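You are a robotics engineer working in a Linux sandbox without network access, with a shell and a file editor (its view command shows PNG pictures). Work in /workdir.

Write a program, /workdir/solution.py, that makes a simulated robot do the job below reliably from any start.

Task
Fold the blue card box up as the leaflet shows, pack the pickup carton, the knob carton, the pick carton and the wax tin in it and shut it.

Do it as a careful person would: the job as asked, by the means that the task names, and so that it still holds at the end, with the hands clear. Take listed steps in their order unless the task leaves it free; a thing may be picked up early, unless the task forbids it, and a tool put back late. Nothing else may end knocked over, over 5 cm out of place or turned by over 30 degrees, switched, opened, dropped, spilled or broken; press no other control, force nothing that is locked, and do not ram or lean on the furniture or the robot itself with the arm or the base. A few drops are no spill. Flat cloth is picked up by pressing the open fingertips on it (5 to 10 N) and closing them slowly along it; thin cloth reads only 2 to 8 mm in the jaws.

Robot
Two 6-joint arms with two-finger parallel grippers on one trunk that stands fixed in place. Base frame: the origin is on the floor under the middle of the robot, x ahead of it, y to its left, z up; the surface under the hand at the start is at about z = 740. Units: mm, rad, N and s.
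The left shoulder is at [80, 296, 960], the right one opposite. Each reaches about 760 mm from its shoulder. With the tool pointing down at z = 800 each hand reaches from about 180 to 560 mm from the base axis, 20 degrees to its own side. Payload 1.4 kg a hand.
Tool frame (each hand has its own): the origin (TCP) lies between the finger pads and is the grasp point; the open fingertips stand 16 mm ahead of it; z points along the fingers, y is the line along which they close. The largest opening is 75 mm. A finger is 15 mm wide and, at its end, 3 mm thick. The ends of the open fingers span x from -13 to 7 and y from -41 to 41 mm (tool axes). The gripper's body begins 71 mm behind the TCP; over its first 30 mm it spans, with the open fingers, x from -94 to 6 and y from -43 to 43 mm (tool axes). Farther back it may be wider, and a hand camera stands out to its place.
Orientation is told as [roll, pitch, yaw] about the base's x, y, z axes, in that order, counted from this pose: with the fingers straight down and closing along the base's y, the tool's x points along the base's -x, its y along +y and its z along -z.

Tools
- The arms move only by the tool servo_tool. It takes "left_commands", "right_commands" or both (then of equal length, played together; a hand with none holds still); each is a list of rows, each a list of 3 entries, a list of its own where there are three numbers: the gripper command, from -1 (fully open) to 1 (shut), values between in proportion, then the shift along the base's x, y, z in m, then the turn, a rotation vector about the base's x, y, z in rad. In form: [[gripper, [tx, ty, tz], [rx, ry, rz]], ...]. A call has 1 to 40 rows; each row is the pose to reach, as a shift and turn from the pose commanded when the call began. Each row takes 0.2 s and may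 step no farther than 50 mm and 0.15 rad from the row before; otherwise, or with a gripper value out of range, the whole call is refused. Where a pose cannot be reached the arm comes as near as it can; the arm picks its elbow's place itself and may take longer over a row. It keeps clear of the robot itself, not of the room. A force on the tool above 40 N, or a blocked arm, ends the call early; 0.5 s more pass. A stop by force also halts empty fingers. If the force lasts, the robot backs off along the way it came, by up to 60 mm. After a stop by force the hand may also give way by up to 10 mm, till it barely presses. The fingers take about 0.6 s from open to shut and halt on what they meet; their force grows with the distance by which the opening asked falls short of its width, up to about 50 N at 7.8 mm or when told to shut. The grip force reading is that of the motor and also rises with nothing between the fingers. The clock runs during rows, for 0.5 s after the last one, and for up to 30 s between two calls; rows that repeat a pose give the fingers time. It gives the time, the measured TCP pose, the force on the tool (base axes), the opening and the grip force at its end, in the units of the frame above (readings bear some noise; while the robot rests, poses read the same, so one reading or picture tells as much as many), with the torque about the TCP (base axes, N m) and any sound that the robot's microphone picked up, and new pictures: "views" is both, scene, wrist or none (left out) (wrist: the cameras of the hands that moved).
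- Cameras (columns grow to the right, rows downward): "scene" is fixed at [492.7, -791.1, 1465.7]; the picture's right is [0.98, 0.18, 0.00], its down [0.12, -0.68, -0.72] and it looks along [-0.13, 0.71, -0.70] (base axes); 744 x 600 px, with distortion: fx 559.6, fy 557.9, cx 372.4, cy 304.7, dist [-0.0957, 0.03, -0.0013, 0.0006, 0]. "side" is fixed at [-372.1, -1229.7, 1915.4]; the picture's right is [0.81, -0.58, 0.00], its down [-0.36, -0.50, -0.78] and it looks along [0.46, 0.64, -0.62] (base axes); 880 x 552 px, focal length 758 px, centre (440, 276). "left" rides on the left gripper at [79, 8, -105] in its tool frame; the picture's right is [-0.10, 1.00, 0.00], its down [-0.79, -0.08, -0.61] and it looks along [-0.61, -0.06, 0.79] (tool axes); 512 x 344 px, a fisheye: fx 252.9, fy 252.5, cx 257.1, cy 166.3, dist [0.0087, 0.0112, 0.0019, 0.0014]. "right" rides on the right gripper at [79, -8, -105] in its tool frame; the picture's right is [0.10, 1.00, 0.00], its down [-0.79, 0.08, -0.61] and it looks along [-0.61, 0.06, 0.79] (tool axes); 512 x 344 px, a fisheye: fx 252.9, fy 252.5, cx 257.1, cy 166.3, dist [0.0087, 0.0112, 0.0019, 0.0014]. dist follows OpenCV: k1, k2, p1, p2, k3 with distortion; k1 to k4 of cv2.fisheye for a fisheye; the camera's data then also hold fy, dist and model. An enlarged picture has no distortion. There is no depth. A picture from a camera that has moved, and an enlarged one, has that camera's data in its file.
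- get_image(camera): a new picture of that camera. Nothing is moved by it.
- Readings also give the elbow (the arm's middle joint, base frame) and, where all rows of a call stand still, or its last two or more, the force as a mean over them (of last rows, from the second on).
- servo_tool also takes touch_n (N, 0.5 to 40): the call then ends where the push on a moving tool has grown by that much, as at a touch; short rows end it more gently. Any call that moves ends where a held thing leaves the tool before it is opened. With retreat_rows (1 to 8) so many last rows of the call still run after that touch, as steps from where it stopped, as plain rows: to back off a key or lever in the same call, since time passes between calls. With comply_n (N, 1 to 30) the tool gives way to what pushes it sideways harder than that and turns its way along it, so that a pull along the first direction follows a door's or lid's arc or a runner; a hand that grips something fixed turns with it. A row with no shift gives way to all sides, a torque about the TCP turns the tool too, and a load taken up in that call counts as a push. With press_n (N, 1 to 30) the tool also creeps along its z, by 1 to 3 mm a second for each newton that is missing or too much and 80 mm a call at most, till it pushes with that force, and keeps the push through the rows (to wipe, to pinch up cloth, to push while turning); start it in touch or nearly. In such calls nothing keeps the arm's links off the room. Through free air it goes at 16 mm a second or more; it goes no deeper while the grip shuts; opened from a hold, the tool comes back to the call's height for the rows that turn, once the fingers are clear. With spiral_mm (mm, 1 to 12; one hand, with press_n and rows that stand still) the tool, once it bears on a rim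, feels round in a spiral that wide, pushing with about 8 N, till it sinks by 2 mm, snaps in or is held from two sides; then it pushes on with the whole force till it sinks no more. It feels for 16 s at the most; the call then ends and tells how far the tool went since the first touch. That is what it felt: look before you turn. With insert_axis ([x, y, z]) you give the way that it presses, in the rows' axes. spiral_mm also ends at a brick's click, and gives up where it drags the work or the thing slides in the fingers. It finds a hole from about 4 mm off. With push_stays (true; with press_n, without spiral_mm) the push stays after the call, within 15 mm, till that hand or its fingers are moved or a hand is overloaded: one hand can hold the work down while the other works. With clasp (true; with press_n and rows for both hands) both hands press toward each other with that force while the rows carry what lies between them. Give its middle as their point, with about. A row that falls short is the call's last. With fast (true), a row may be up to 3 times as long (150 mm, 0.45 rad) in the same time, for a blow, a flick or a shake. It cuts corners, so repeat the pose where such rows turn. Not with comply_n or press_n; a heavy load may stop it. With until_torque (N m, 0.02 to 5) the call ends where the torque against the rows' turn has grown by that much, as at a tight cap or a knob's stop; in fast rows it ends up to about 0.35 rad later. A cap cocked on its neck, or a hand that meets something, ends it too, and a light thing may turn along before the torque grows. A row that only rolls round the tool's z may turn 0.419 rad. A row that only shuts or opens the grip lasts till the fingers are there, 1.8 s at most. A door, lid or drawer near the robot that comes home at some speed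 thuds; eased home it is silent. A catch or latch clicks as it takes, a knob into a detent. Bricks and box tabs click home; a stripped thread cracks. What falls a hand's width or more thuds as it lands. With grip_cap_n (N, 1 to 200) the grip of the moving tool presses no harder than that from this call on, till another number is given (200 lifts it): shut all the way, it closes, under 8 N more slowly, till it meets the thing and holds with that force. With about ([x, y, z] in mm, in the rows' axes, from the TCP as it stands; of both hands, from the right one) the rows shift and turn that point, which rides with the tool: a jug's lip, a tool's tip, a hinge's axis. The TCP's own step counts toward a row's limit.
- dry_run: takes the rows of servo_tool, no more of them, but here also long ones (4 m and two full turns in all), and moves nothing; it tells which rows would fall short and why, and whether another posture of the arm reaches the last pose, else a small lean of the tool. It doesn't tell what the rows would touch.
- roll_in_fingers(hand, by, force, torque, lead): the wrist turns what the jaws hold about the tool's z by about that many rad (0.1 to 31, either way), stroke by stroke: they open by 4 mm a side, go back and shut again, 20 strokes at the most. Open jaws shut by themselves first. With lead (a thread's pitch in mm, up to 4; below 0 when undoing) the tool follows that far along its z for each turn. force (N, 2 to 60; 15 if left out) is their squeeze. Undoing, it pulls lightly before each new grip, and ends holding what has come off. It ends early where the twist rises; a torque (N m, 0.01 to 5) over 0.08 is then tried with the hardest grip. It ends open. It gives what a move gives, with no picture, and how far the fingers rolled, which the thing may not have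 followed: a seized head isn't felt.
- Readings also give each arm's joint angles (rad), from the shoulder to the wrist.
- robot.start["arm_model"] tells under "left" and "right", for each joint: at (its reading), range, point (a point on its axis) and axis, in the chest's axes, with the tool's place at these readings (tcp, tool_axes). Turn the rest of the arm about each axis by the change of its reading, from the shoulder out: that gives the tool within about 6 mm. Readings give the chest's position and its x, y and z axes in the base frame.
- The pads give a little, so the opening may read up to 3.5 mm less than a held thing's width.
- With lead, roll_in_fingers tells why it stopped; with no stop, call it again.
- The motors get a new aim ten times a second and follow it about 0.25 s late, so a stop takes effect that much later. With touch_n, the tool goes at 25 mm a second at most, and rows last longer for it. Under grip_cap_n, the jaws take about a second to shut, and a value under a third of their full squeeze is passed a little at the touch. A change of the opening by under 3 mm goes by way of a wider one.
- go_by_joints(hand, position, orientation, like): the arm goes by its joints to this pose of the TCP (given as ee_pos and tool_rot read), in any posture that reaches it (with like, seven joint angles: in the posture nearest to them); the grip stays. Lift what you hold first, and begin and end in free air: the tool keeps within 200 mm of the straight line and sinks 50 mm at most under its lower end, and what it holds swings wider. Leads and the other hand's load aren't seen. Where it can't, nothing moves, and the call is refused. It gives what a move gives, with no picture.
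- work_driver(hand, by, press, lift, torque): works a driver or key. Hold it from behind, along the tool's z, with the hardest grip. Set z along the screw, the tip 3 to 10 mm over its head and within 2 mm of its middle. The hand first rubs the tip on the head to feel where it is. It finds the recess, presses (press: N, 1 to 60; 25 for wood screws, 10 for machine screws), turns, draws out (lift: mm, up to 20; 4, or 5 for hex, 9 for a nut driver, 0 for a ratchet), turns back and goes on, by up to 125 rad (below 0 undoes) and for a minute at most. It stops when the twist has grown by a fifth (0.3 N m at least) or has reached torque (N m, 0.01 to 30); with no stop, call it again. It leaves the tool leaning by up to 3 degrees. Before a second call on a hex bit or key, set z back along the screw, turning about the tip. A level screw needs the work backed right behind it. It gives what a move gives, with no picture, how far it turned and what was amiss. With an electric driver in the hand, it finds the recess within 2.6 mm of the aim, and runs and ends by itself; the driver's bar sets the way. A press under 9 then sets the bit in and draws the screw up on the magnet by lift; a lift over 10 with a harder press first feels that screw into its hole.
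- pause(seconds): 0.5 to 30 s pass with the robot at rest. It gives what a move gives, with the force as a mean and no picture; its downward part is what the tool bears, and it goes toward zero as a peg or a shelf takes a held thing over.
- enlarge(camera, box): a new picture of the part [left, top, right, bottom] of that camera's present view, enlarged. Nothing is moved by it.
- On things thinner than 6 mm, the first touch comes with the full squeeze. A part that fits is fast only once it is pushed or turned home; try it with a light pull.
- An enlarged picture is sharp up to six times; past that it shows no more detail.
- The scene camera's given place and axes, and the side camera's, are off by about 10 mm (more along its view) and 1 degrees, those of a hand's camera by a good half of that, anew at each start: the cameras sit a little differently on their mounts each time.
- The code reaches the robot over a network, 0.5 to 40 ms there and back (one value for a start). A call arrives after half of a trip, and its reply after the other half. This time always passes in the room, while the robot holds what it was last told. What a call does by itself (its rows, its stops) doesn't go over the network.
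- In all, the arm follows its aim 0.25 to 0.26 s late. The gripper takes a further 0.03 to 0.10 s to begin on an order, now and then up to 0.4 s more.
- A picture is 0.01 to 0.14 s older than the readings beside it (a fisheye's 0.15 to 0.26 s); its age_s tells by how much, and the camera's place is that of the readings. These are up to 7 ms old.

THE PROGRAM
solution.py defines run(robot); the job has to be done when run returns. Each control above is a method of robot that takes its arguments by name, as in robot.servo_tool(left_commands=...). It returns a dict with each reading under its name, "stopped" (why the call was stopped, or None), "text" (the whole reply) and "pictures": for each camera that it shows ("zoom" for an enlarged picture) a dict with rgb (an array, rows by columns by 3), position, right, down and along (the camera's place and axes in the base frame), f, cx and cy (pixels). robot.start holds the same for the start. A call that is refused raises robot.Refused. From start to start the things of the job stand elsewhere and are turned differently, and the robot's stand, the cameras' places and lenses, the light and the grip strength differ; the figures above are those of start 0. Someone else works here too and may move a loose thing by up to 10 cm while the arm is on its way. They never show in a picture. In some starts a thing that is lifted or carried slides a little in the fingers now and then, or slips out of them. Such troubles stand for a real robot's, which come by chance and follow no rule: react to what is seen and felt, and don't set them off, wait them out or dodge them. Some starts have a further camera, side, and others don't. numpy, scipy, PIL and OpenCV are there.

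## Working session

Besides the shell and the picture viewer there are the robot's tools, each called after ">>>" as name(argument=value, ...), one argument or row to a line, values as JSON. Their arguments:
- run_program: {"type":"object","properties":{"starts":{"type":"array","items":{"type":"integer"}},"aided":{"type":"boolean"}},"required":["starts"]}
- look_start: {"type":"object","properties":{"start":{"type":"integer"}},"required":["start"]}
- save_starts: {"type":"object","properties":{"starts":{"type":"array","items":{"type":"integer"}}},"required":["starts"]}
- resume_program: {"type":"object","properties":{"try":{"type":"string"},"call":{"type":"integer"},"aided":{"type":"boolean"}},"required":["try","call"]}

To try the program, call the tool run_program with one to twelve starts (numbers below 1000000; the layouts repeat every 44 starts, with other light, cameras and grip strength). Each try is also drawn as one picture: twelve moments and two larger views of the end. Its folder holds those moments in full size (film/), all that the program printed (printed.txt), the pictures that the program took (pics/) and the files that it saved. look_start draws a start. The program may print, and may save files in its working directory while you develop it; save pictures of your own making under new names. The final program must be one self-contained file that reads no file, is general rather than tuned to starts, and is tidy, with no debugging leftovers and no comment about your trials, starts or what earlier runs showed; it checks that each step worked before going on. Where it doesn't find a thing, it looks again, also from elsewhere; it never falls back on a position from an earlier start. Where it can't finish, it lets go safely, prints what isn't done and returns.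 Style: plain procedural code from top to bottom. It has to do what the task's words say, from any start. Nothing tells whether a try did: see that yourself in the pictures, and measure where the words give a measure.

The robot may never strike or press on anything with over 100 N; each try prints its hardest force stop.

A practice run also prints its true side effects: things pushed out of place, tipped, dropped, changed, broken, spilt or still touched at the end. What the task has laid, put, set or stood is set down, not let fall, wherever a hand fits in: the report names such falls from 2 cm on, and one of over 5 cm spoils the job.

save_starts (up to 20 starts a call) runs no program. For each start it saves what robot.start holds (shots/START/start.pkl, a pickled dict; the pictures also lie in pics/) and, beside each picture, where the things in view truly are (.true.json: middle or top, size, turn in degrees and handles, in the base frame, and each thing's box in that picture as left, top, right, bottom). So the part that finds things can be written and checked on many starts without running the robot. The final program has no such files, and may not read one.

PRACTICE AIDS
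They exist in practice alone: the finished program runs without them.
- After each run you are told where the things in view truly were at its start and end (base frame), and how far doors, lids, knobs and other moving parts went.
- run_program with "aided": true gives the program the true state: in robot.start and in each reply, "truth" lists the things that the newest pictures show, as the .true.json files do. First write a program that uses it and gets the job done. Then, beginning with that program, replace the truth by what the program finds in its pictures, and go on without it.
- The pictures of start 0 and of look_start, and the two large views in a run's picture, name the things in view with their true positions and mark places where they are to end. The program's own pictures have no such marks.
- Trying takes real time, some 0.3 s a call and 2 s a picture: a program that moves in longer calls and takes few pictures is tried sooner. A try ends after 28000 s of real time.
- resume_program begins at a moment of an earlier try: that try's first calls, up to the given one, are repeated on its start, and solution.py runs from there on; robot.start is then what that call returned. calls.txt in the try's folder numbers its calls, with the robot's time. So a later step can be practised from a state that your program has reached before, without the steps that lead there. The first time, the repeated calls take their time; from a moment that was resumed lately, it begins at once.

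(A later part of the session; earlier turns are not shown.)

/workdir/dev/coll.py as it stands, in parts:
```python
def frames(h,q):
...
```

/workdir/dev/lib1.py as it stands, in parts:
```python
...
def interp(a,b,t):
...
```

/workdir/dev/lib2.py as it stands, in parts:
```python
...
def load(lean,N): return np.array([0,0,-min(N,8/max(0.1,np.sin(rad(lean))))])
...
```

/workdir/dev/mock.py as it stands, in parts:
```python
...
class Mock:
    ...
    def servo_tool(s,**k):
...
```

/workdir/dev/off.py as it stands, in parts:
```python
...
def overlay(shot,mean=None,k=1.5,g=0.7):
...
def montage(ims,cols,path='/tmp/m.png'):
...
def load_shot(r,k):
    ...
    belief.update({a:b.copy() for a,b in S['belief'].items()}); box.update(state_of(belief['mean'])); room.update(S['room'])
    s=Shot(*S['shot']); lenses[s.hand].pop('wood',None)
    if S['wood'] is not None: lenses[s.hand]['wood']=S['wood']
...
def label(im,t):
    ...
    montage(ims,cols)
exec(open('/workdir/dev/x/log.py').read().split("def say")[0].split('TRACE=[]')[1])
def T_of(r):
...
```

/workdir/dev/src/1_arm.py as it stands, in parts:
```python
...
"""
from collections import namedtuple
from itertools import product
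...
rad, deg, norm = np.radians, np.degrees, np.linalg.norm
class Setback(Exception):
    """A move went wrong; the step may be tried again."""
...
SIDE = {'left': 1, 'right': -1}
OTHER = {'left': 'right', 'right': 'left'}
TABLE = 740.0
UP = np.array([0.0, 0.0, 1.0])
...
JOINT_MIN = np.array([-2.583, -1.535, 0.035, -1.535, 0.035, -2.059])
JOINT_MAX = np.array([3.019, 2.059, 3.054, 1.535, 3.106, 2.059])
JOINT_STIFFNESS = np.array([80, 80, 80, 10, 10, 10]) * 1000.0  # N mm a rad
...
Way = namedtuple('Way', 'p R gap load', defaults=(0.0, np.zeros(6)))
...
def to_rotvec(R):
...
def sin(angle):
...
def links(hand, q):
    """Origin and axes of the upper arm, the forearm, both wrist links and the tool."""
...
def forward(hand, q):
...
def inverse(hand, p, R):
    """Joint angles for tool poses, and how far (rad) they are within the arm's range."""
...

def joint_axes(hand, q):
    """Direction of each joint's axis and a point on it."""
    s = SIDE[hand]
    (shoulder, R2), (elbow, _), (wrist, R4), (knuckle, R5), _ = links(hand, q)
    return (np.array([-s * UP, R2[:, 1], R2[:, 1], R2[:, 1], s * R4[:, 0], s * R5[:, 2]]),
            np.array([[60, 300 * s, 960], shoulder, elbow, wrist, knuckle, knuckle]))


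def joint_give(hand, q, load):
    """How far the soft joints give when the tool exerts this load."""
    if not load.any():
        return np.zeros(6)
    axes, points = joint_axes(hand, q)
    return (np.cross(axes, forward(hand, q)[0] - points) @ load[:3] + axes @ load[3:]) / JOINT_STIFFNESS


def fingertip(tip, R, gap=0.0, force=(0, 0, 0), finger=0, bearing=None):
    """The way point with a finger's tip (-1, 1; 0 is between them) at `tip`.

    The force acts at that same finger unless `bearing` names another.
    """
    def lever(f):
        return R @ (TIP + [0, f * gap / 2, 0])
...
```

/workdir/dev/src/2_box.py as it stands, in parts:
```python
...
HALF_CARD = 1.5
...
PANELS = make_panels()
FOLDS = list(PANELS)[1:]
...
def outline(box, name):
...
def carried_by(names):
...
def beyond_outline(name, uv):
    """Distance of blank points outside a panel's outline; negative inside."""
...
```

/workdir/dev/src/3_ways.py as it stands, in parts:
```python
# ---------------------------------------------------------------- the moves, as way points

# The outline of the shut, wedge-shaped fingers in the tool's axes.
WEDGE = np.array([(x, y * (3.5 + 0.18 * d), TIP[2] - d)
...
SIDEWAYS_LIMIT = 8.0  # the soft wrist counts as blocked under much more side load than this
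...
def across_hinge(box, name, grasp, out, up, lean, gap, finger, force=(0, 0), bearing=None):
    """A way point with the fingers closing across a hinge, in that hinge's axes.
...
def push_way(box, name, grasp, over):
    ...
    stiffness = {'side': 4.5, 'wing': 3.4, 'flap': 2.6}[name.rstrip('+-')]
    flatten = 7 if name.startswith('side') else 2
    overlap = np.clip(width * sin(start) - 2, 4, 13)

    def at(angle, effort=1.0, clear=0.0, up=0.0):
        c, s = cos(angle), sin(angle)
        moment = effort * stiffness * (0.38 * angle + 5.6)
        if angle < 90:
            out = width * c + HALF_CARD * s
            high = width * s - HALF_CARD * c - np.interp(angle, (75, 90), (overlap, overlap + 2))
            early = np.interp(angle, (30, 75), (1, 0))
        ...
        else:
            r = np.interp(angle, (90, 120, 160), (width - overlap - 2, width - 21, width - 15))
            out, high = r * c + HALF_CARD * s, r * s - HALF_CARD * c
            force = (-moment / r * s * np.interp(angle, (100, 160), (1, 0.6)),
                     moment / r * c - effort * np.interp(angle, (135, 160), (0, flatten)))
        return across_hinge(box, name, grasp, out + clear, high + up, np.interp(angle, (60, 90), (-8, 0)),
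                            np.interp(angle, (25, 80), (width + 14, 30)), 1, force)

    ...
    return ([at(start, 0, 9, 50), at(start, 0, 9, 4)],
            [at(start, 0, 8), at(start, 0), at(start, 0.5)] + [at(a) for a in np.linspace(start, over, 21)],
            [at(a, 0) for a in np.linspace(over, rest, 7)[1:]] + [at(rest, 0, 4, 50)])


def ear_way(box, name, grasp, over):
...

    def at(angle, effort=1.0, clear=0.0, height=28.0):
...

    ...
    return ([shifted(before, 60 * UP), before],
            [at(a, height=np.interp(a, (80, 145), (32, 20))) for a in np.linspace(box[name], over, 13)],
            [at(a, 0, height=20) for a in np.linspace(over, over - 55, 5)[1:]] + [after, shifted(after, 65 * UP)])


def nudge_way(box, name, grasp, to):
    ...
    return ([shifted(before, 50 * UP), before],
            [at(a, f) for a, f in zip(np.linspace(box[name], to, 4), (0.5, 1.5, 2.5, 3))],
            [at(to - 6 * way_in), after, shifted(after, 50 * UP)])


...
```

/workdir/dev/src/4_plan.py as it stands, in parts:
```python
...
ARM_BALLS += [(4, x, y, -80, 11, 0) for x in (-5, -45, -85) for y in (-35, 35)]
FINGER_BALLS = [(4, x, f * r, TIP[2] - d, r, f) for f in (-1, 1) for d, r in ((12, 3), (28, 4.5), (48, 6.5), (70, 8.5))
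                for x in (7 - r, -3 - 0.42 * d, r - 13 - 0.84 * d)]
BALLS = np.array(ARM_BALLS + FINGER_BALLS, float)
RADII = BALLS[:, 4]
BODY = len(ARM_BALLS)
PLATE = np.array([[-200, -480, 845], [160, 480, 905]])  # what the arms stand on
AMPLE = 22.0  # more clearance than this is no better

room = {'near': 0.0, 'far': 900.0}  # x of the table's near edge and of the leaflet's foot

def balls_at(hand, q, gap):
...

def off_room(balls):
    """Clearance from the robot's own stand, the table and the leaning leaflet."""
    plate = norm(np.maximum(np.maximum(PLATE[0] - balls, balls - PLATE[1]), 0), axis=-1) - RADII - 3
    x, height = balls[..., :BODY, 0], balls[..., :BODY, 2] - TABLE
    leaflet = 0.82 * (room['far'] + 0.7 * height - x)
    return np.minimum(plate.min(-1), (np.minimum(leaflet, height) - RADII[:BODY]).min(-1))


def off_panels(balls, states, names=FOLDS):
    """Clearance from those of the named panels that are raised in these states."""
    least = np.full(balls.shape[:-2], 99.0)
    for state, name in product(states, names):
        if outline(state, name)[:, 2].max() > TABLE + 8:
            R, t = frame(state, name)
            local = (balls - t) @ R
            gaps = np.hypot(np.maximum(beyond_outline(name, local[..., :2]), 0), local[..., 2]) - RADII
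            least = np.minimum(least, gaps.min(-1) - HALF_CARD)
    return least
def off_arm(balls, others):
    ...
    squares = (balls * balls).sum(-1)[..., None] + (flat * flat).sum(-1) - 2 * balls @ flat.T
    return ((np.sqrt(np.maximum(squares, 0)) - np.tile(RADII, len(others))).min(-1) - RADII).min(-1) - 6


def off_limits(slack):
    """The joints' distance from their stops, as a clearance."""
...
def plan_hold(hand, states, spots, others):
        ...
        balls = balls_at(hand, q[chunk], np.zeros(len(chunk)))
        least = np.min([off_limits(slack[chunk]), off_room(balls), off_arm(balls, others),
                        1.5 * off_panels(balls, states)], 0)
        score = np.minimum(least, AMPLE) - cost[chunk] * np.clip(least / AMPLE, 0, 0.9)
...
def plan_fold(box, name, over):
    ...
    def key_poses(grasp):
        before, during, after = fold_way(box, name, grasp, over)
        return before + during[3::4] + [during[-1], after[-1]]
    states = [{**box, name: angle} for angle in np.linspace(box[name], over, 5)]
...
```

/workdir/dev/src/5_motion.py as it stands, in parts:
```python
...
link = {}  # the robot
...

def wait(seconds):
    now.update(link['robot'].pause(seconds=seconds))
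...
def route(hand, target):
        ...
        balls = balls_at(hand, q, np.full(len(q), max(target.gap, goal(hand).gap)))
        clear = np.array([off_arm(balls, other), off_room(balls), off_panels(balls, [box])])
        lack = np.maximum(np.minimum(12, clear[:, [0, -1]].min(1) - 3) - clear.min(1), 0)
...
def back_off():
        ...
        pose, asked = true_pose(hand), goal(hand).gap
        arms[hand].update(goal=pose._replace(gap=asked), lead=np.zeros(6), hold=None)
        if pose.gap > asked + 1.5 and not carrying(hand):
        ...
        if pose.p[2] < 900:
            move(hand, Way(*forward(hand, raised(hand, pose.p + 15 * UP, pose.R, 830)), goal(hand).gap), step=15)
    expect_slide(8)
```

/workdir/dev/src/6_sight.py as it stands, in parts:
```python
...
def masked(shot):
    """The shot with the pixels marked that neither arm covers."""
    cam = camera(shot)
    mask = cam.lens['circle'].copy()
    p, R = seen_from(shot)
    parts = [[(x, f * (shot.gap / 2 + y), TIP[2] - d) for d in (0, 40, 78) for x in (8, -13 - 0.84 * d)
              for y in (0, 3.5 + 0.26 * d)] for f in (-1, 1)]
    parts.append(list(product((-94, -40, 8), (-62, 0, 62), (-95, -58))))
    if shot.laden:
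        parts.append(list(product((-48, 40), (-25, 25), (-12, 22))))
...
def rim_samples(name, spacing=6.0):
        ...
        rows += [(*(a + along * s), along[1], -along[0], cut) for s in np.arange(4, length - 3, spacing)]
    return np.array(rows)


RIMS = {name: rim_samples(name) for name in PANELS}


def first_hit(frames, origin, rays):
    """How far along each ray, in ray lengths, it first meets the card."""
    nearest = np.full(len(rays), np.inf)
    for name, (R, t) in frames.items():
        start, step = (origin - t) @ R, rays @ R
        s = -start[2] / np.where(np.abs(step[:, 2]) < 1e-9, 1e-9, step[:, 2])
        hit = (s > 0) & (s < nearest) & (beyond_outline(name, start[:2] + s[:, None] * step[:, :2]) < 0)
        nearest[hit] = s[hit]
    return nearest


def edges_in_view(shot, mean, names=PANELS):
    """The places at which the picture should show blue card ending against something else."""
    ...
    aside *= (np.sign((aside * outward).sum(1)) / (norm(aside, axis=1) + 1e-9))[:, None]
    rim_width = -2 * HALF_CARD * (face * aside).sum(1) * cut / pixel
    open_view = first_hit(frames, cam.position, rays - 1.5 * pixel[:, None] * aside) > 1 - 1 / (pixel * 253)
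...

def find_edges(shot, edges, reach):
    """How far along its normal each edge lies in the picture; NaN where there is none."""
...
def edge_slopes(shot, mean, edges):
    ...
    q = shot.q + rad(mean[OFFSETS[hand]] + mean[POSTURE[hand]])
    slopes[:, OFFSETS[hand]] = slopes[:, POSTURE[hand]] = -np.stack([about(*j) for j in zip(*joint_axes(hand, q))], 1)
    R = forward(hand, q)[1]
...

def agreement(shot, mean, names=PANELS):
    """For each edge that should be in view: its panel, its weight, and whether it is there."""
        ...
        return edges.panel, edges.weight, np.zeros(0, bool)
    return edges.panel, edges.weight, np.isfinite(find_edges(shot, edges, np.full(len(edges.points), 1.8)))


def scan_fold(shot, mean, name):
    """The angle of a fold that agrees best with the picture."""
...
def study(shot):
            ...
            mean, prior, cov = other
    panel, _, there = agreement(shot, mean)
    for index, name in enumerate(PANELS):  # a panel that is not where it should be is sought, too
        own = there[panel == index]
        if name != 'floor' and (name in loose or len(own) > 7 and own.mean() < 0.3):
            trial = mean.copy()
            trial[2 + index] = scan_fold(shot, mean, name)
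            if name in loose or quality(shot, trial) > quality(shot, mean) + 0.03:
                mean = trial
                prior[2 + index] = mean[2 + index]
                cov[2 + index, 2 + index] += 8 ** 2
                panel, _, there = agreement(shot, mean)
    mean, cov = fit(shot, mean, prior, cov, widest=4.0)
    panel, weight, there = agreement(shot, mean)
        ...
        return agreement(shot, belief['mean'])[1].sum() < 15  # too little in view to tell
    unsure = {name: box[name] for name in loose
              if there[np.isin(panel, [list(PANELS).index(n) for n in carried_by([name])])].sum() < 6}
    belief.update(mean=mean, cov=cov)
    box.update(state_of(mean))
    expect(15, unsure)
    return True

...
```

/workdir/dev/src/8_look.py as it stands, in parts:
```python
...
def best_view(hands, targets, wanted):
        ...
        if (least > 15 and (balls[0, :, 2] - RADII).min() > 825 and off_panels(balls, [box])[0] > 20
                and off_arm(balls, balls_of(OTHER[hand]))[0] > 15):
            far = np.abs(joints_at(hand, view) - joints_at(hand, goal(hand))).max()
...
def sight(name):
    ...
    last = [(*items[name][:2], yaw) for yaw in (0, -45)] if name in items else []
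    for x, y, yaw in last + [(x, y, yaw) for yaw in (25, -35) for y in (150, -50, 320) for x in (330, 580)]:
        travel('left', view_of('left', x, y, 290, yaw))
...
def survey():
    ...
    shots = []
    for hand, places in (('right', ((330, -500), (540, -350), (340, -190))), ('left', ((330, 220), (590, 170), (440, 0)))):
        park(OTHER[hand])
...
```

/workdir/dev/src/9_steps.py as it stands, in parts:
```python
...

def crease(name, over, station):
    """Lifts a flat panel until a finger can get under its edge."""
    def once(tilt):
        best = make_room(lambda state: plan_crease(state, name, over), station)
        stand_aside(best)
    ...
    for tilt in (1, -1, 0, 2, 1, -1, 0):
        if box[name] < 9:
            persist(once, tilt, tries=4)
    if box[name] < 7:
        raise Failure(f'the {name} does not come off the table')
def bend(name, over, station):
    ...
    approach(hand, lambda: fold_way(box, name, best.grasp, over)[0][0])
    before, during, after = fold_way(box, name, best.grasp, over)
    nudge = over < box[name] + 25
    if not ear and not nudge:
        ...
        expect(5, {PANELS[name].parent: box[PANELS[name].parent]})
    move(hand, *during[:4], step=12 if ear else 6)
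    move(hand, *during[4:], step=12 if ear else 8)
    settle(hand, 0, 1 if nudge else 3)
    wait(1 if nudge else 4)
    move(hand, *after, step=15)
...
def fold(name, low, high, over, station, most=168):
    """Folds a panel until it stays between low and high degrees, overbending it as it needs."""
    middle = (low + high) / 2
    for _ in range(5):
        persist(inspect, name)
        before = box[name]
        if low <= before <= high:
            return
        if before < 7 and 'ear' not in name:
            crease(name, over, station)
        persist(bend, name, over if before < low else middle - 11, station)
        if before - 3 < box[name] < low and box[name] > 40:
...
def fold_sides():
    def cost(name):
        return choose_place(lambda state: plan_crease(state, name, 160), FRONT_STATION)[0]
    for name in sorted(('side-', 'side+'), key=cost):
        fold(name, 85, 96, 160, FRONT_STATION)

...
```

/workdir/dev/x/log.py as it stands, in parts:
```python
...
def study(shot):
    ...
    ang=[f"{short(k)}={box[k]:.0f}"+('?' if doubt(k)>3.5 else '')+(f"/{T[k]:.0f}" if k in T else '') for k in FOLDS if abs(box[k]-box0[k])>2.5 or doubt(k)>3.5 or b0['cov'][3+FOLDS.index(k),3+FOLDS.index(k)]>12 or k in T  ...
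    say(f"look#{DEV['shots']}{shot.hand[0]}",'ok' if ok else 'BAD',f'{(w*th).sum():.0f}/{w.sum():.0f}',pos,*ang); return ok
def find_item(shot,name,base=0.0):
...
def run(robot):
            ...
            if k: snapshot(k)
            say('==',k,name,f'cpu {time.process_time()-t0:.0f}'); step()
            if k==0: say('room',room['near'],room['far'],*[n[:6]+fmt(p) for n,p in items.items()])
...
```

View /tmp/m.png

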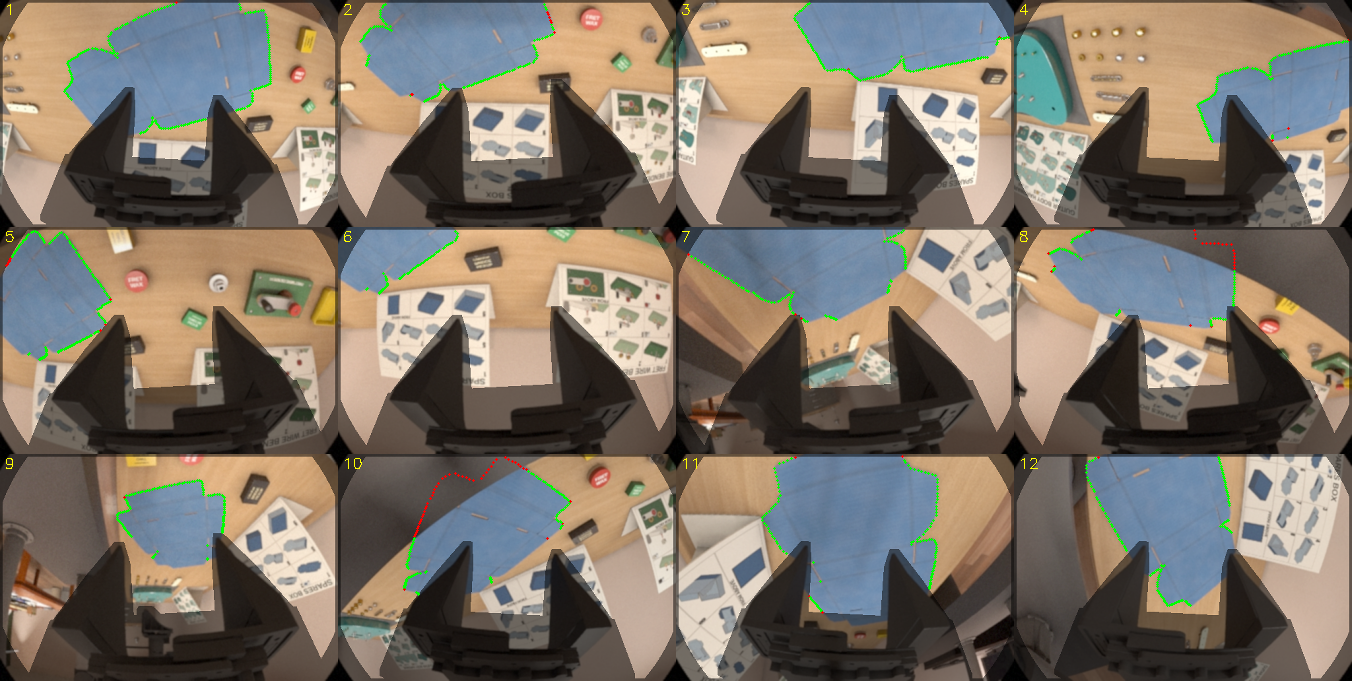

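```bash
cd /workdir/dev; cat > ed.py <<'E'
import re
def sub(f,old,new,count=1):
    p=f'/workdir/dev/src/{f}.py' if f[0].isdigit() else f; s=open(p).read()
    assert s.count(old)>=1,('missing',f,old[:60]); assert count!=1 or s.count(old)==1,('many',f,old[:60])
    open(p,'w').write(s.replace(old,new))
def fn(f,name,new):
    """replace a top-level def"""
    p=f'/workdir/dev/src/{f}.py'; s=open(p).read()
    m=re.search(rf'^def {name}\(.*?(?=^\S|\Z)',s,re.S|re.M) if False else None
    i=s.index(f'\ndef {name}(')+1; m=re.compile(r'\n\n\n(?=\S)|\n+\Z').search(s,i)
    j=m.start(); new=new.strip('\n')
    open(p,'w').write(s[:i]+new+s[j:] if new else s[:i]+s[m.end():])
E
cat > chk.py <<'E'
import ast,builtins,symtable,glob,re
src=''.join(open(f).read() for f in sorted(glob.glob('/workdir/dev/src/[0-9]_*.py')))
t=symtable.symtable(src,'s','exec')
top={s.get_name() for s in t.get_symbols() if s.is_assigned() or s.is_imported() or s.is_namespace()}
def walk(t):
    for s in t.get_symbols():
        if s.is_global() and s.is_referenced() and s.get_name() not in top and not hasattr(builtins,s.get_name()): print('undefined',s.get_name(),'in',t.get_name())
    for c in t.get_children(): walk(c)
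walk(t)
print('unused:',[n for n in top if len(re.findall(rf'\b{n}\b',src))<2],'lines',src.count('\n'))
E
python3 - <<'E'
exec(open('ed.py').read())
fn('1_arm','joint_axes','''
def joint_axes(hand, q):
    """Direction of each joint's axis and a point on it."""
    s = SIDE[hand]
    (shoulder, R2), (elbow, _), (wrist, R4), (knuckle, R5), _ = links(hand, q)
    axes = np.broadcast_arrays(-s * UP, R2[..., 1], R2[..., 1], R2[..., 1], s * R4[..., 0], s * R5[..., 2])
    points = np.broadcast_arrays([60, 300 * s, 960], shoulder, elbow, wrist, knuckle, knuckle)
    return np.stack(axes, -2), np.stack(points, -2)
''')
fn('1_arm','joint_give','''
def joint_give(hand, q, load):
    """How far the soft joints give when the tool exerts this load."""
    axes, points = joint_axes(hand, q)
    torques = np.cross(forward(hand, q)[0][..., None, :] - points, load[..., None, :3]) + load[..., None, 3:]
    return (axes * torques).sum(-1) / JOINT_STIFFNESS


def force_to_shift(hand, q, shift):
    """The force at the tool under which the soft joints give by this shift."""
    axes, points = joint_axes(hand, q)
    rates = np.cross(axes, forward(hand, q)[0] - points)
    return np.linalg.solve(rates.T / JOINT_STIFFNESS @ rates, shift)
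''')
sub('4_plan','''for f in (-1, 1) for d, r in ((12, 3), (28, 4.5), (48, 6.5), (70, 8.5))
                for x in (7 - r, -3 - 0.42 * d, r - 13 - 0.84 * d)]''','''for f in (-1, 1)
                for d, r, back in ((12, 3, 23), (28, 4.5, 37), (46, 6.5, 52), (62, 9, 72), (77, 12, 93))
                for x in np.linspace(7 - r, r - back, 3)]''')
sub('4_plan','PLATE = np.array([[-200, -480, 845], [160, 480, 905]])','PLATE = np.array([[-200, -500, 800], [160, 500, 860]])')
sub('4_plan','''room = {'near': 0.0, 'far': 900.0}  # x of the table's near edge and of the leaflet's foot''','''# The x of the table's near edge and of the leaflet's foot, and an added margin round the robot itself.
room = {'near': 0.0, 'far': 900.0, 'margin': 0.0}''')
fn('4_plan','off_room','''
def off_room(balls):
    """Clearance from the table and the leaning leaflet."""
    x, height = balls[..., :BODY, 0], balls[..., :BODY, 2] - TABLE
    leaflet = 0.82 * (room['far'] + 0.7 * height - x)
    return (np.minimum(leaflet, height) - RADII[:BODY]).min(-1)


def off_stand(hand, q):
    """Clearance from the robot's own stand, which it keeps as if the fingers were open."""
    balls = balls_at(hand, q, np.full(q.shape[:-1], 75))
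    plate = norm(np.maximum(np.maximum(PLATE[0] - balls, balls - PLATE[1]), 0), axis=-1) - 6
    foot = np.hypot(np.hypot(balls[..., 0] - 60, np.abs(balls[..., 1]) - 300), np.maximum(balls[..., 2] - 970, 0)) - 68
    return (np.minimum(plate, foot) - RADII).min(-1) - room['margin']
''')
sub('4_plan',"- RADII).min(-1) - 6\n\n\ndef off_limits","- RADII).min(-1) - 4 - room['margin']\n\n\ndef off_limits")
fn('4_plan','sweep','''
def off_robot(hand, q, load):
    """Clearance from the stand and the joints' stops, also of the aims that give this load."""
    aims = q - arms[hand]['offset'] + joint_give(hand, q, load)
    return np.min([off_limits(np.minimum(aims - JOINT_MIN, JOINT_MAX - aims).min(-1)) + 8,
                   off_stand(hand, q), off_stand(hand, aims)], 0)


def sweep(hand, way):
    """The arm's balls along a way, and its least clearance from the room and the robot itself."""
    q, slack = inverse(hand, np.array([w.p for w in way]), np.array([w.R for w in way]))
    balls = balls_at(hand, q, np.array([w.gap for w in way]))
    least = min(off_limits(slack).min(), off_room(balls).min())
    if least > -20:
        least = min(least, off_robot(hand, q, np.array([w.load for w in way])).min())
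    return balls, least
''')
sub('4_plan','''        least = np.min([off_limits(slack[chunk]), off_room(balls), off_arm(balls, others),
                        1.5 * off_panels(balls, states)], 0)''','''        least = np.min([off_limits(slack[chunk]), off_room(balls), off_arm(balls, others),
                        off_robot(hand, q[chunk], np.r_[-17 * UP, 0, 0, 0]), 1.5 * off_panels(balls, states)], 0)''')
sub('5_motion',"off_room(balls), off_panels(balls, [box])])","off_room(balls), off_stand(hand, q), off_panels(balls, [box])])")
fn('5_motion','send','''
def reset_aim(hand):
    """Makes the arm's present pose its aim; after a stop the aim is not known exactly."""
    pose = measured(hand)
    arms[hand]['aim'] = pose._replace(gap=arms[hand]['aim'].gap)
    try:
        now.update(link['robot'].go_by_joints(hand=hand, position=now[hand + '_ee_pos'],
                                              orientation=now[hand + '_tool_rot'], like=now[hand + '_joint angles']))
    except link['robot'].Refused:
        pass  # back_off does it again in free air


def send(hand, aims, **extra):
    """Plays aims as rows of servo_tool. Gives False where a held thing slipped out meanwhile."""
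    arm, kept = arms[hand], True
    while aims:
        rows, last = [], arm['aim']
        for aim in aims:
            far, turned = apart(last, aim)
            count = 1 + int(max(far / 48, turned / 0.14))
            rows += [between(last, aim, (i + 1) / count) for i in range(count)]
            last = aim
        commands = [[float(np.clip(1 - row.gap / 37.5, -1, 1)), ((row.p - arm['aim'].p) / 1000).tolist(),
                     to_rotvec(row.R @ arm['aim'].R.T).tolist()] for row in rows[:40]]
        try:
            now.update(link['robot'].servo_tool(**{hand + '_commands': commands}, **extra))
        except link['robot'].Refused as refusal:
            raise Setback(str(refusal)) from None
        arm['aim'], aims, stop = rows[:40][-1], rows[40:], now['stopped']
        link['clicked'] |= 'click' in now['text']
        short = re.search(r'as far as the arm can: row ([\\d, ]+)', now['text'])
        if stop or short and int(short[1].split(',')[-1]) == len(commands):
            holding = arms[OTHER[hand]]['aim']
            for each in SIDE:
                reset_aim(each)
            if not stop or 'the robot' in stop or 'other arm' in stop:
                room['margin'] += 6
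            if not stop or 'left the tool' not in stop:
                raise Setback(stop or 'the arm fell short')
            kept, aims = False, rows[int(re.search(r'row (\\d+)', stop)[1]) - 1:]
            send(OTHER[hand], [holding])
    return kept
''')
sub('1_arm','from collections import namedtuple','import re\nfrom collections import namedtuple')
sub('5_motion','''def wait(seconds):''','''def follow(hand, ways):
    """Pushes through way points one by one, adding the force that the last ones have lacked."""
    added = np.zeros(3)
    for way in ways:
        force = way.load[:3] + added
        excess = force - (force @ way.R[:, 2]) * way.R[:, 2]
        excess *= max(0, 1 - SIDEWAYS_LIMIT * 1.15 / (norm(excess) + 1e-9))
        move(hand, way._replace(load=way.load + np.r_[added - excess, 0, 0, 0]), step=8)
        added += 0.8 * force_to_shift(hand, true_joints(hand), way.p - true_pose(hand).p) - excess
        added *= min(1, 9 / (norm(added) + 1e-9))


def wait(seconds):''')
sub('5_motion','''            move(hand, Way(*forward(hand, raised(hand, pose.p + 15 * UP, pose.R, 830)), goal(hand).gap), step=15)
''','''            move(hand, Way(*forward(hand, raised(hand, pose.p + 15 * UP, pose.R, 830)), goal(hand).gap), step=15)
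        reset_aim(hand)
''')
sub('5_motion','''        arms[hand].update(goal=pose._replace(gap=asked), lead=np.zeros(6), hold=None)''','''        arms[hand].update(goal=pose._replace(gap=asked), lead=np.zeros(6), hold=None)''')
sub('3_ways',"moment = effort * stiffness * (0.38 * angle + 5.6)","moment = effort * stiffness * min(0.38 * angle + 5.6, angle - start + 10)")
sub('3_ways',"    flatten = 7 if name.startswith('side') else 2\n","")
sub('3_ways','''            force = (-moment / r * s * np.interp(angle, (100, 160), (1, 0.6)),
                     moment / r * c - effort * np.interp(angle, (135, 160), (0, flatten)))''','''            force = (-moment / r * s, moment / r * c)''')
sub('3_ways',"r = np.interp(angle, (90, 120, 160), (width - overlap - 2, width - 21, width - 15))","r = np.interp(angle, (90, 120, 160), (width - overlap - 2, width - 18, width - 15))")
sub('3_ways',"high = width * s - HALF_CARD * c - np.interp","high = width * s - HALF_CARD * c - np.interp")
sub('3_ways','''        return across_hinge(box, name, grasp, out + clear, high + up, np.interp''','''        up += 8 * abs(sin(grasp['pitch']))  # the fingertip's lower corner leads
        return across_hinge(box, name, grasp, out + clear, high + up, np.interp''')
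sub('3_ways','''            [at(start, 0, 8), at(start, 0), at(start, 0.5)] + [at(a) for a in np.linspace(start, over, 21)],''','''            [at(start, 0, 8), at(start, 0), at(start, 0.5)] + [at(a) for a in np.linspace(start, max(start, 88), 11)],
            [at(a) for a in np.linspace(max(start, 88), over, 2 + int(abs(over - 88) / 12))[1:]] + [at(over)] * 2,''')
sub('3_ways','''np.linspace(box[name], over, 13)],
''','''np.linspace(box[name], over, 13)],
            [],
''')
sub('3_ways','''(0.5, 1.5, 2.5, 3))],
''','''(0.5, 1.5, 2.5, 3))],
            [at(to, 3)],
''')
sub('3_ways','''# ---------------------------------------------------------------- the moves, as way points
''','''# ---------------------------------------------------------------- the moves, as way points
# A fold's way has four parts: coming near, the swing, the part that is followed closely, and leaving.
''')
sub('4_plan','''        before, during, after = fold_way(box, name, grasp, over)
        return before + during[3::4] + [during[-1], after[-1]]''','''        before, swing, closely, after = fold_way(box, name, grasp, over)
        return before + swing[3::3] + closely[::2] + after[-1:]''')
sub('9_steps','''    before, during, after = fold_way(box, name, best.grasp, over)
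    nudge''','''    before, swing, closely, after = fold_way(box, name, best.grasp, over)
    nudge''')
sub('9_steps','''    move(hand, *during[:4], step=12 if ear else 6)
    move(hand, *during[4:], step=12 if ear else 8)
    settle(hand, 0, 1 if nudge else 3)
''','''    elif name.startswith('side') and over > 135:  # the card under them bends the ears outward
        expect(15, {other: -15 for other in carried_by([name])[1:]})
    move(hand, *swing, step=12 if ear else 7)
    follow(hand, closely)
    if ear:
        settle(hand, 0, 3)
''')
sub('9_steps','''    def once(tilt):
        best = make_room''','''    def once(tilt, least):
        inspect(name)
        if box[name] >= least:
            return
        best = make_room''')
sub('9_steps','def crease(name, over, station):','def crease(name, over, station, least=9):')
sub('9_steps','''        if box[name] < 9:
            persist(once, tilt, tries=4)
''','''        persist(once, tilt, least, tries=4)
''')
sub('9_steps','''    middle = (low + high) / 2
    for _ in range(5):
        persist(inspect, name)
        before = box[name]
        if low <= before <= high:
            return
        if before < 7 and 'ear' not in name:
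            crease(name, over, station)
''','''    middle, before = (low + high) / 2, -99
    for _ in range(6):
        persist(inspect, name)
        missed, before = box[name] < before + 3, box[name]
        if low <= before <= high:
            return
        if 'ear' not in name:
            crease(name, over, station, 18 if missed else 9)
''')
sub('9_steps',"plan_crease(state, name, 160)","plan_crease(state, name, 153)")
sub('9_steps',"fold(name, 85, 96, 160, FRONT_STATION)","fold(name, 84, 96, 153, FRONT_STATION, 158)")
sub('9_steps','''        try:
            step()
''','''        try:
            room['margin'] = 0.0
            step()
''')
sub('/workdir/dev/x/log.py',"; step()","; room['margin']=0.; step()")
# vision
sub('6_sight','''    mask = cam.lens['circle'].copy()
''','''    mask = cam.lens['circle'].copy()
    if cam.position[2] > PLATE[1, 2]:
        mask[on_plane(cam, PLATE[1, 2] - TABLE)[..., 0] < PLATE[1, 0] + 8] = 0
''')
sub('6_sight','with the pixels marked that neither arm covers','with the pixels marked that the robot does not cover')
sub('6_sight','def agreement(shot, mean, names=PANELS):','def agreement(shot, mean, names=PANELS, within=1.8):')
sub('6_sight','np.full(len(edges.points), 1.8)','np.full(len(edges.points), within)')
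fn('6_sight','scan_fold','''
def drawn(shot, mean, names):
    """The pixels that these panels should cover."""
    cam, state, mask = camera(shot, mean), state_of(mean), np.zeros_like(shot.seen)
    for name in names:
        corners = outline(state, name)
        rim = np.linspace(corners, np.roll(corners, -1, 0), 8, axis=1).reshape(-1, 3)
        cv2.fillPoly(mask, [np.round(8 * project(cam, rim)).astype(np.int32)], 1, shift=3)
    return mask


def fit_fold(shot, mean, prior, cov, name, names):
    """Seeks a doubtful fold among all its angles and fits the named panels with it."""
    index, moved = STATE_KEYS.index(name), [other for other in carried_by([name]) if other in names]
    evidence = (np.clip(4 * shot.blue, 0, 2) - 1) * shot.seen / 150
    beside = evidence * (1 - drawn(shot, mean, set(PANELS) - set(carried_by([name]))))

    def turned(angle):
        return np.r_[mean[:index], angle, mean[index + 1:]]

    def rating(trial, among, within):
        _, weight, there = agreement(shot, trial, among, within)
        surprise = np.log1p(((trial[index] - prior[index]) / doubt(name)) ** 2)
        return (weight * (there - 0.4)).sum() + np.clip(beside[drawn(shot, trial, moved) > 0].sum(), -15, 15) - 2 * surprise
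    angles = np.arange(-48 if 'ear' in name else 0, 121, 3.0)
    ratings = np.convolve([rating(turned(angle), moved, 3.5) for angle in angles], [0.25, 0.5, 0.25], 'same')
    peaks = np.flatnonzero(ratings == ndimage.maximum_filter1d(ratings, 5))
    narrow = cov.copy()
    narrow[index, index] = 5 ** 2
    trials = [fit(shot, turned(angle), np.r_[prior[:index], angle, prior[index + 1:]], narrow, names, 12)[0]
              for angle in (prior[index], *angles[peaks[np.argsort(-ratings[peaks])[:2]]])]
    return max(trials, key=lambda trial: rating(trial, names, 1.8))
''')
sub('6_sight','''    panel, _, there = agreement(shot, mean)
    for index, name in enumerate(PANELS):  # a panel that is not where it should be is sought, too
        own = there[panel == index]
        if name != 'floor' and (name in loose or len(own) > 7 and own.mean() < 0.3):
            trial = mean.copy()
            trial[2 + index] = scan_fold(shot, mean, name)
            if name in loose or quality(shot, trial) > quality(shot, mean) + 0.03:
                mean = trial
                prior[2 + index] = mean[2 + index]
                cov[2 + index, 2 + index] += 8 ** 2
                panel, _, there = agreement(shot, mean)
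''','''    for count, name in enumerate(loose):
        mean = fit_fold(shot, mean, prior, cov, name, [other for other in PANELS if other not in carried_by(loose[count + 1:])])
        prior[STATE_KEYS.index(name)] = mean[STATE_KEYS.index(name)]
''')
sub('6_sight','''    unsure = {name: box[name] for name in loose
              if there[np.isin(panel, [list(PANELS).index(n) for n in carried_by([name])])].sum() < 6}
    belief.update(mean=mean, cov=cov)
    box.update(state_of(mean))
    expect(15, unsure)
''','''    before = {name: (box[name], doubt(name)) for name in loose}
    belief.update(mean=mean, cov=cov)
    box.update(state_of(mean))
    for name, (angle, spread) in before.items():  # a fold that was hardly seen stays as doubtful as it was
        own = there[np.isin(panel, [list(PANELS).index(other) for other in carried_by([name]) if other == name or other not in loose])]
        if own.sum() < max(6, 0.5 * len(own)) or doubt(name) > 5:
            expect(spread, {name: angle})
''')
sub('8_look',"and off_arm(balls, balls_of(OTHER[hand]))[0] > 15):","and off_arm(balls, balls_of(OTHER[hand]))[0] > 15 and (view.p + view.R @ lenses[hand]['at'])[0] > 200):")
sub('8_look',"((330, 220), (590, 170), (440, 0))","((290, 200), (590, 170), (440, 0))")
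sub('8_look',"for x in (330, 580)]","for x in (300, 560)]")
E
python3 chk.py
cat > /tmp/v1.py <<'E'
exec(open('/workdir/dev/off.py').read())
def replay(r,n,**exp):
    s,S=load_shot(r,n); T=S['T']
    for k,v in exp.items(): expect(15,{k.replace('_',' ').replace('M','-').replace('P','+'):v})
    lo=[k for k in FOLDS if doubt(k)>6]; t=time.time(); ok=study(s); _,w,th=agreement(s,belief['mean'])
    print(r,n,ok,f'{(w*th).sum():.0f}/{w.sum():.0f}',*[f"{short(k)}={box[k]:.0f}~{doubt(k):.1f}/{T.get(k)}" for k in lo],f'{time.time()-t:.1f}s')
    return label(overlay(s,None,1.0),str(n))
ims=[replay('087_start0',10),replay('087_start0',17,front_earM=-15,back_earM=-15),replay('087_start0',18,front_earM=-15,back_earM=-15),replay('087_start0',20),replay('087_start0',38,front_earM=-15),replay('087_start0',40),replay('087_start0',41,front_earM=-15),replay('087_start0',36,front_earP=-15,back_earP=-15),replay('087_start7',33)]
montage(ims,3)
E
OMP_NUM_THREADS=1 python3 /tmp/v1.py
```

```text
unused: ['run'] lines 2295Traceback (most recent call last):
  File "/tmp/v1.py", line 8, in <module>
    ims=[replay('087_start0',10),replay('087_start0',17,front_earM=-15,back_earM=-15),replay('087_start0',18,front_earM=-15,back_earM=-15),replay('087_start0',20),replay('087_start0',38,front_earM=-15),replay('087_start0',40),replay('087_start0',41,front_earM=-15),replay('087_start0',36,front_earP=-15,back_earP=-15),replay('087_start7',33)]
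         ~~~~~~^^^^^^^^^^^^^^^^^
  File "/tmp/v1.py", line 3, in replay
    s,S=load_shot(r,n); T=S['T']
        ~~~~~~~~~^^^^^
  File "<string>", line 33, in load_shot
  File "<string>", line 1084, in coloured_shot
  File "<string>", line 1074, in masked
IndexError: index 42 is out of bounds for axis 0 with size 42
```

View /tmp/m.png

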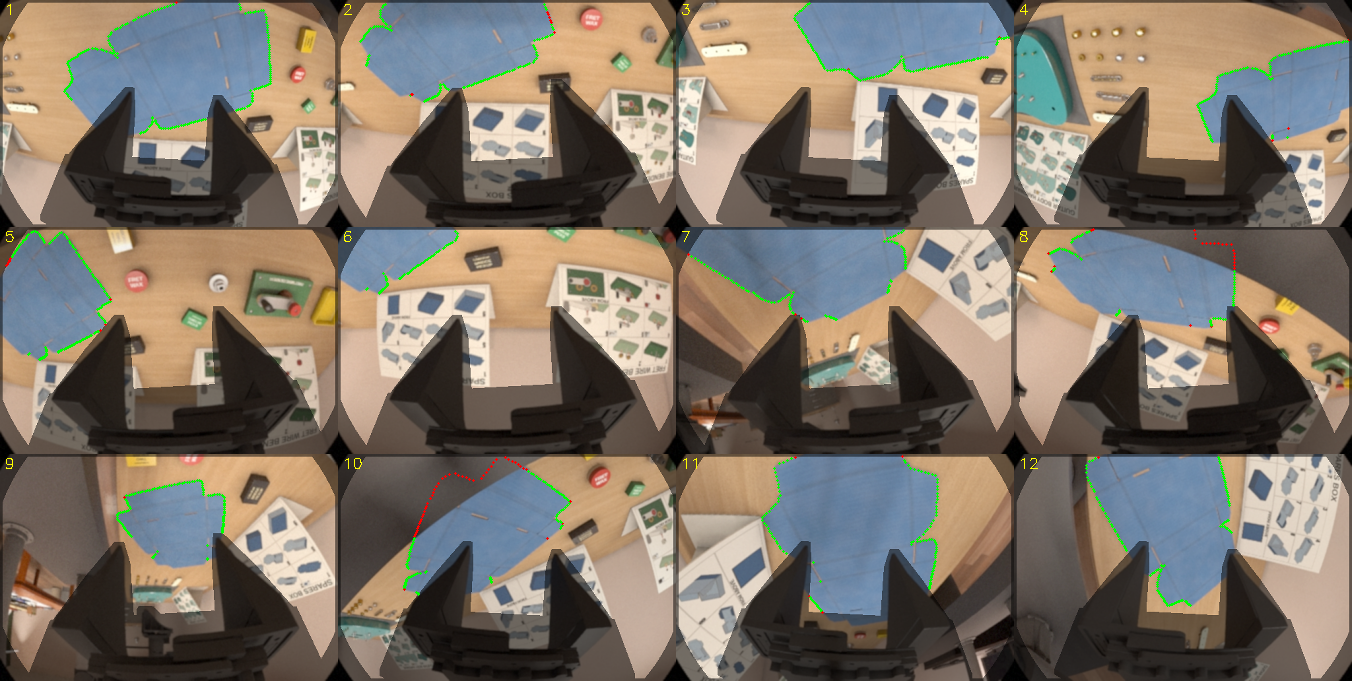

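```bash
cd /workdir/dev; python3 - <<'E'
exec(open('ed.py').read())
sub('off.py',"s=Shot(*S['shot']);","s=Shot(*S['shot']); s=s._replace(others=np.vstack([s.others]+[s.others[-1:]]*(len(BALLS)-len(s.others))));")
E
OMP_NUM_THREADS=1 python3 /tmp/v1.py
```

```text
087_start0 10 True 14/20 0.1s
087_start0 17 True 40/83 S-=94~15.0/90.7 FE-=-15~15.0/-31.4 BE-=-11~4.9/-27.5 1.3s
087_start0 18 True 63/97 S-=94~15.0/90.7 FE-=-32~0.9/-31.4 BE-=-15~15.0/-27.5 1.4s
087_start0 20 True 43/43 S+=18~3.4/16.7 0.4s
087_start0 38 True 115/120 FE-=8~2.0/-31.2 0.6s
087_start0 40 True 26/36 IW=15~3.6/13.9 0.8s
087_start0 41 True 111/164 IW=12~1.9/13.9 FE-=-15~15.0/-31.2 1.0s
087_start0 36 True 60/75 S+=87~1.0/87.8 FE+=-15~15.0/-14.4 BE+=-15~15.0/-14.4 1.2s
087_start7 33 True 86/103 0.2s
```

View /tmp/m.png

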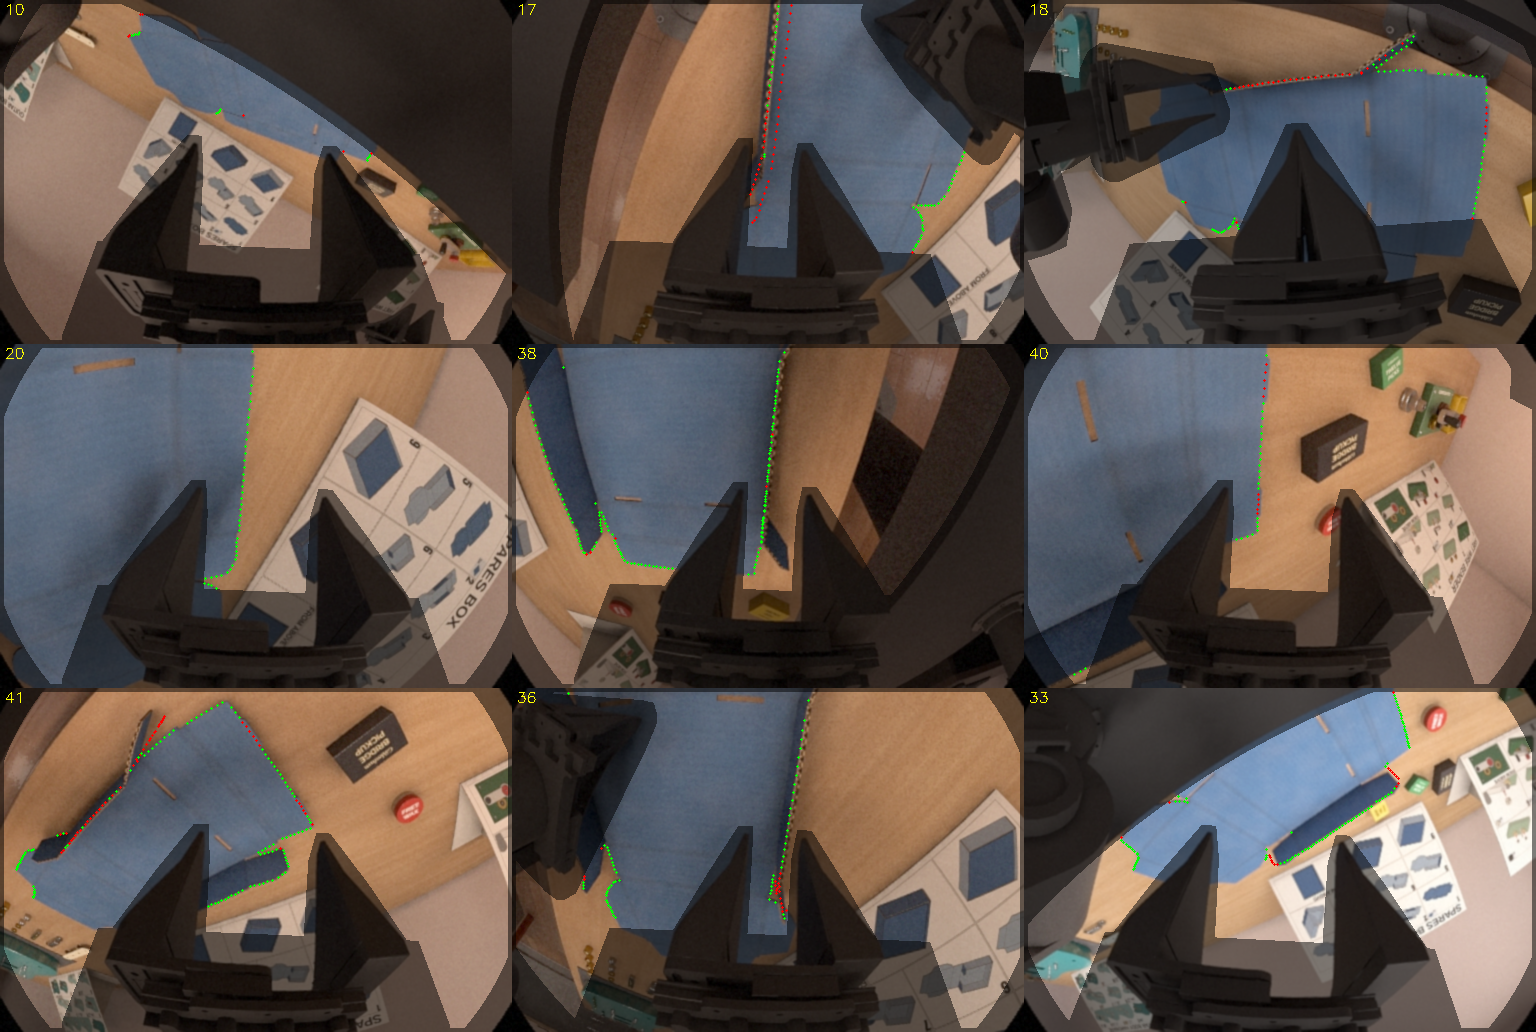

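```bash
cd /workdir/dev; python3 - <<'E'
exec(open('ed.py').read())
fn('2_box','beyond_outline','''
def bounds(name):
    """Outward normals and offsets of the planes that bound a panel, its two faces last."""
    corners = PANELS[name].outline
    edges = np.roll(corners, -1, 0) - corners
    normals = np.c_[edges[:, 1], -edges[:, 0], np.zeros(len(edges))] / norm(edges, axis=1)[:, None]
    return np.vstack([normals, UP, -UP]), np.r_[(normals[:, :2] * corners).sum(1), HALF_CARD, HALF_CARD]


BOUNDS = {name: bounds(name) for name in PANELS}
''')
sub('4_plan','''            local = (balls - t) @ R
            gaps = np.hypot(np.maximum(beyond_outline(name, local[..., :2]), 0), local[..., 2]) - RADII
            least = np.minimum(least, gaps.min(-1) - HALF_CARD)''','''            beyond = (balls - t) @ (R @ BOUNDS[name][0].T) - BOUNDS[name][1]
            gaps = np.hypot(np.maximum(beyond[..., :-2].max(-1), 0), beyond[..., -1] + HALF_CARD) - RADII
            least = np.minimum(least, gaps.min(-1) - HALF_CARD)''')
fn('6_sight','first_hit','''
def first_hit(frames, origin, rays):
    """How far along each ray, in ray lengths, it first meets the card."""
    nearest = np.full(len(rays), np.inf)
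    for name, (R, t) in frames.items():
        normals = BOUNDS[name][0] @ R.T
        rates = normals @ rays.T + 1e-12
        s = (BOUNDS[name][1] - normals @ (origin - t))[:, None] / rates
        enters, leaves = np.where(rates < 0, s, 0).max(0), np.where(rates > 0, s, np.inf).min(0)
        nearest = np.where(enters < leaves, np.minimum(nearest, enters), nearest)
    return nearest
''')
s=open('src/6_sight.py').read()
old=s[s.index("    rim_width = -2"):s.index("def find_edges(")]
new='''    brown = -2 * HALF_CARD * (face * aside).sum(1) * cut > 2.2 * pixel  # then both borders of the cut may show
    bare = np.isinf(first_hit(frames, cam.position, rays + 3 * pixel[:, None] * aside))
    index = np.r_[np.flatnonzero(bare | brown), np.flatnonzero(brown)]
    points = np.vstack([points[bare | brown], (points - 2 * HALF_CARD * face)[brown]])
    aside = np.vstack([aside[bare | brown], -aside[brown]])
    card = first_hit(frames, cam.position, points - cam.position - 2.5 * pixel[index, None] * aside)
    keep = (np.isfinite(card) & ((card - 1) * norm(rays[index], axis=1) > -2 - 3 * pixel[index])
            & (norm(np.cross(along, rays), axis=1) > 70 * pixel)[index])
    points, aside, index = points[keep], aside[keep], index[keep]
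    pixels = project(cam, points)
    normals = (project(cam, points + along[index]) - pixels)[:, ::-1] * [1, -1]
    normals *= (np.sign((normals * (project(cam, points + aside) - pixels)).sum(1)) / norm(normals, axis=1))[:, None]
    return Edges(points, pixels, normals, parts[index, 10].astype(int), np.where(cut[index], 1.0, 0.4))


'''
sub('6_sight',old,new)
sub('6_sight','''    return np.array(rows)


RIMS''','''    return np.array([row for row in rows if row[1] < 191 or abs(abs(row[0]) - 50) > 18])  # not at the tabs


RIMS''')
E
python3 chk.py; OMP_NUM_THREADS=1 python3 /tmp/v1.py
```

```text
unused: ['run'] lines 2303
087_start0 10 True 28/32 0.1s
087_start0 17 True 57/82 S-=91~1.4/90.7 FE-=-15~15.0/-31.4 BE-=-15~15.0/-27.5 0.8s
087_start0 18 True 89/95 S-=92~0.7/90.7 FE-=-32~1.1/-31.4 BE-=-15~15.0/-27.5 0.9s
087_start0 20 True 43/43 S+=18~3.4/16.7 0.3s
087_start0 38 True 85/98 FE-=-15~15.0/-31.2 0.4s
087_start0 40 True 22/25 IW=16~3.5/13.9 0.7s
087_start0 41 True 123/151 IW=12~1.9/13.9 FE-=-15~15.0/-31.2 0.7s
087_start0 36 True 64/75 S+=87~1.1/87.8 FE+=-15~15.0/-14.4 BE+=-15~2.3/-14.4 1.1s
087_start7 33 True 98/114 0.1s
```

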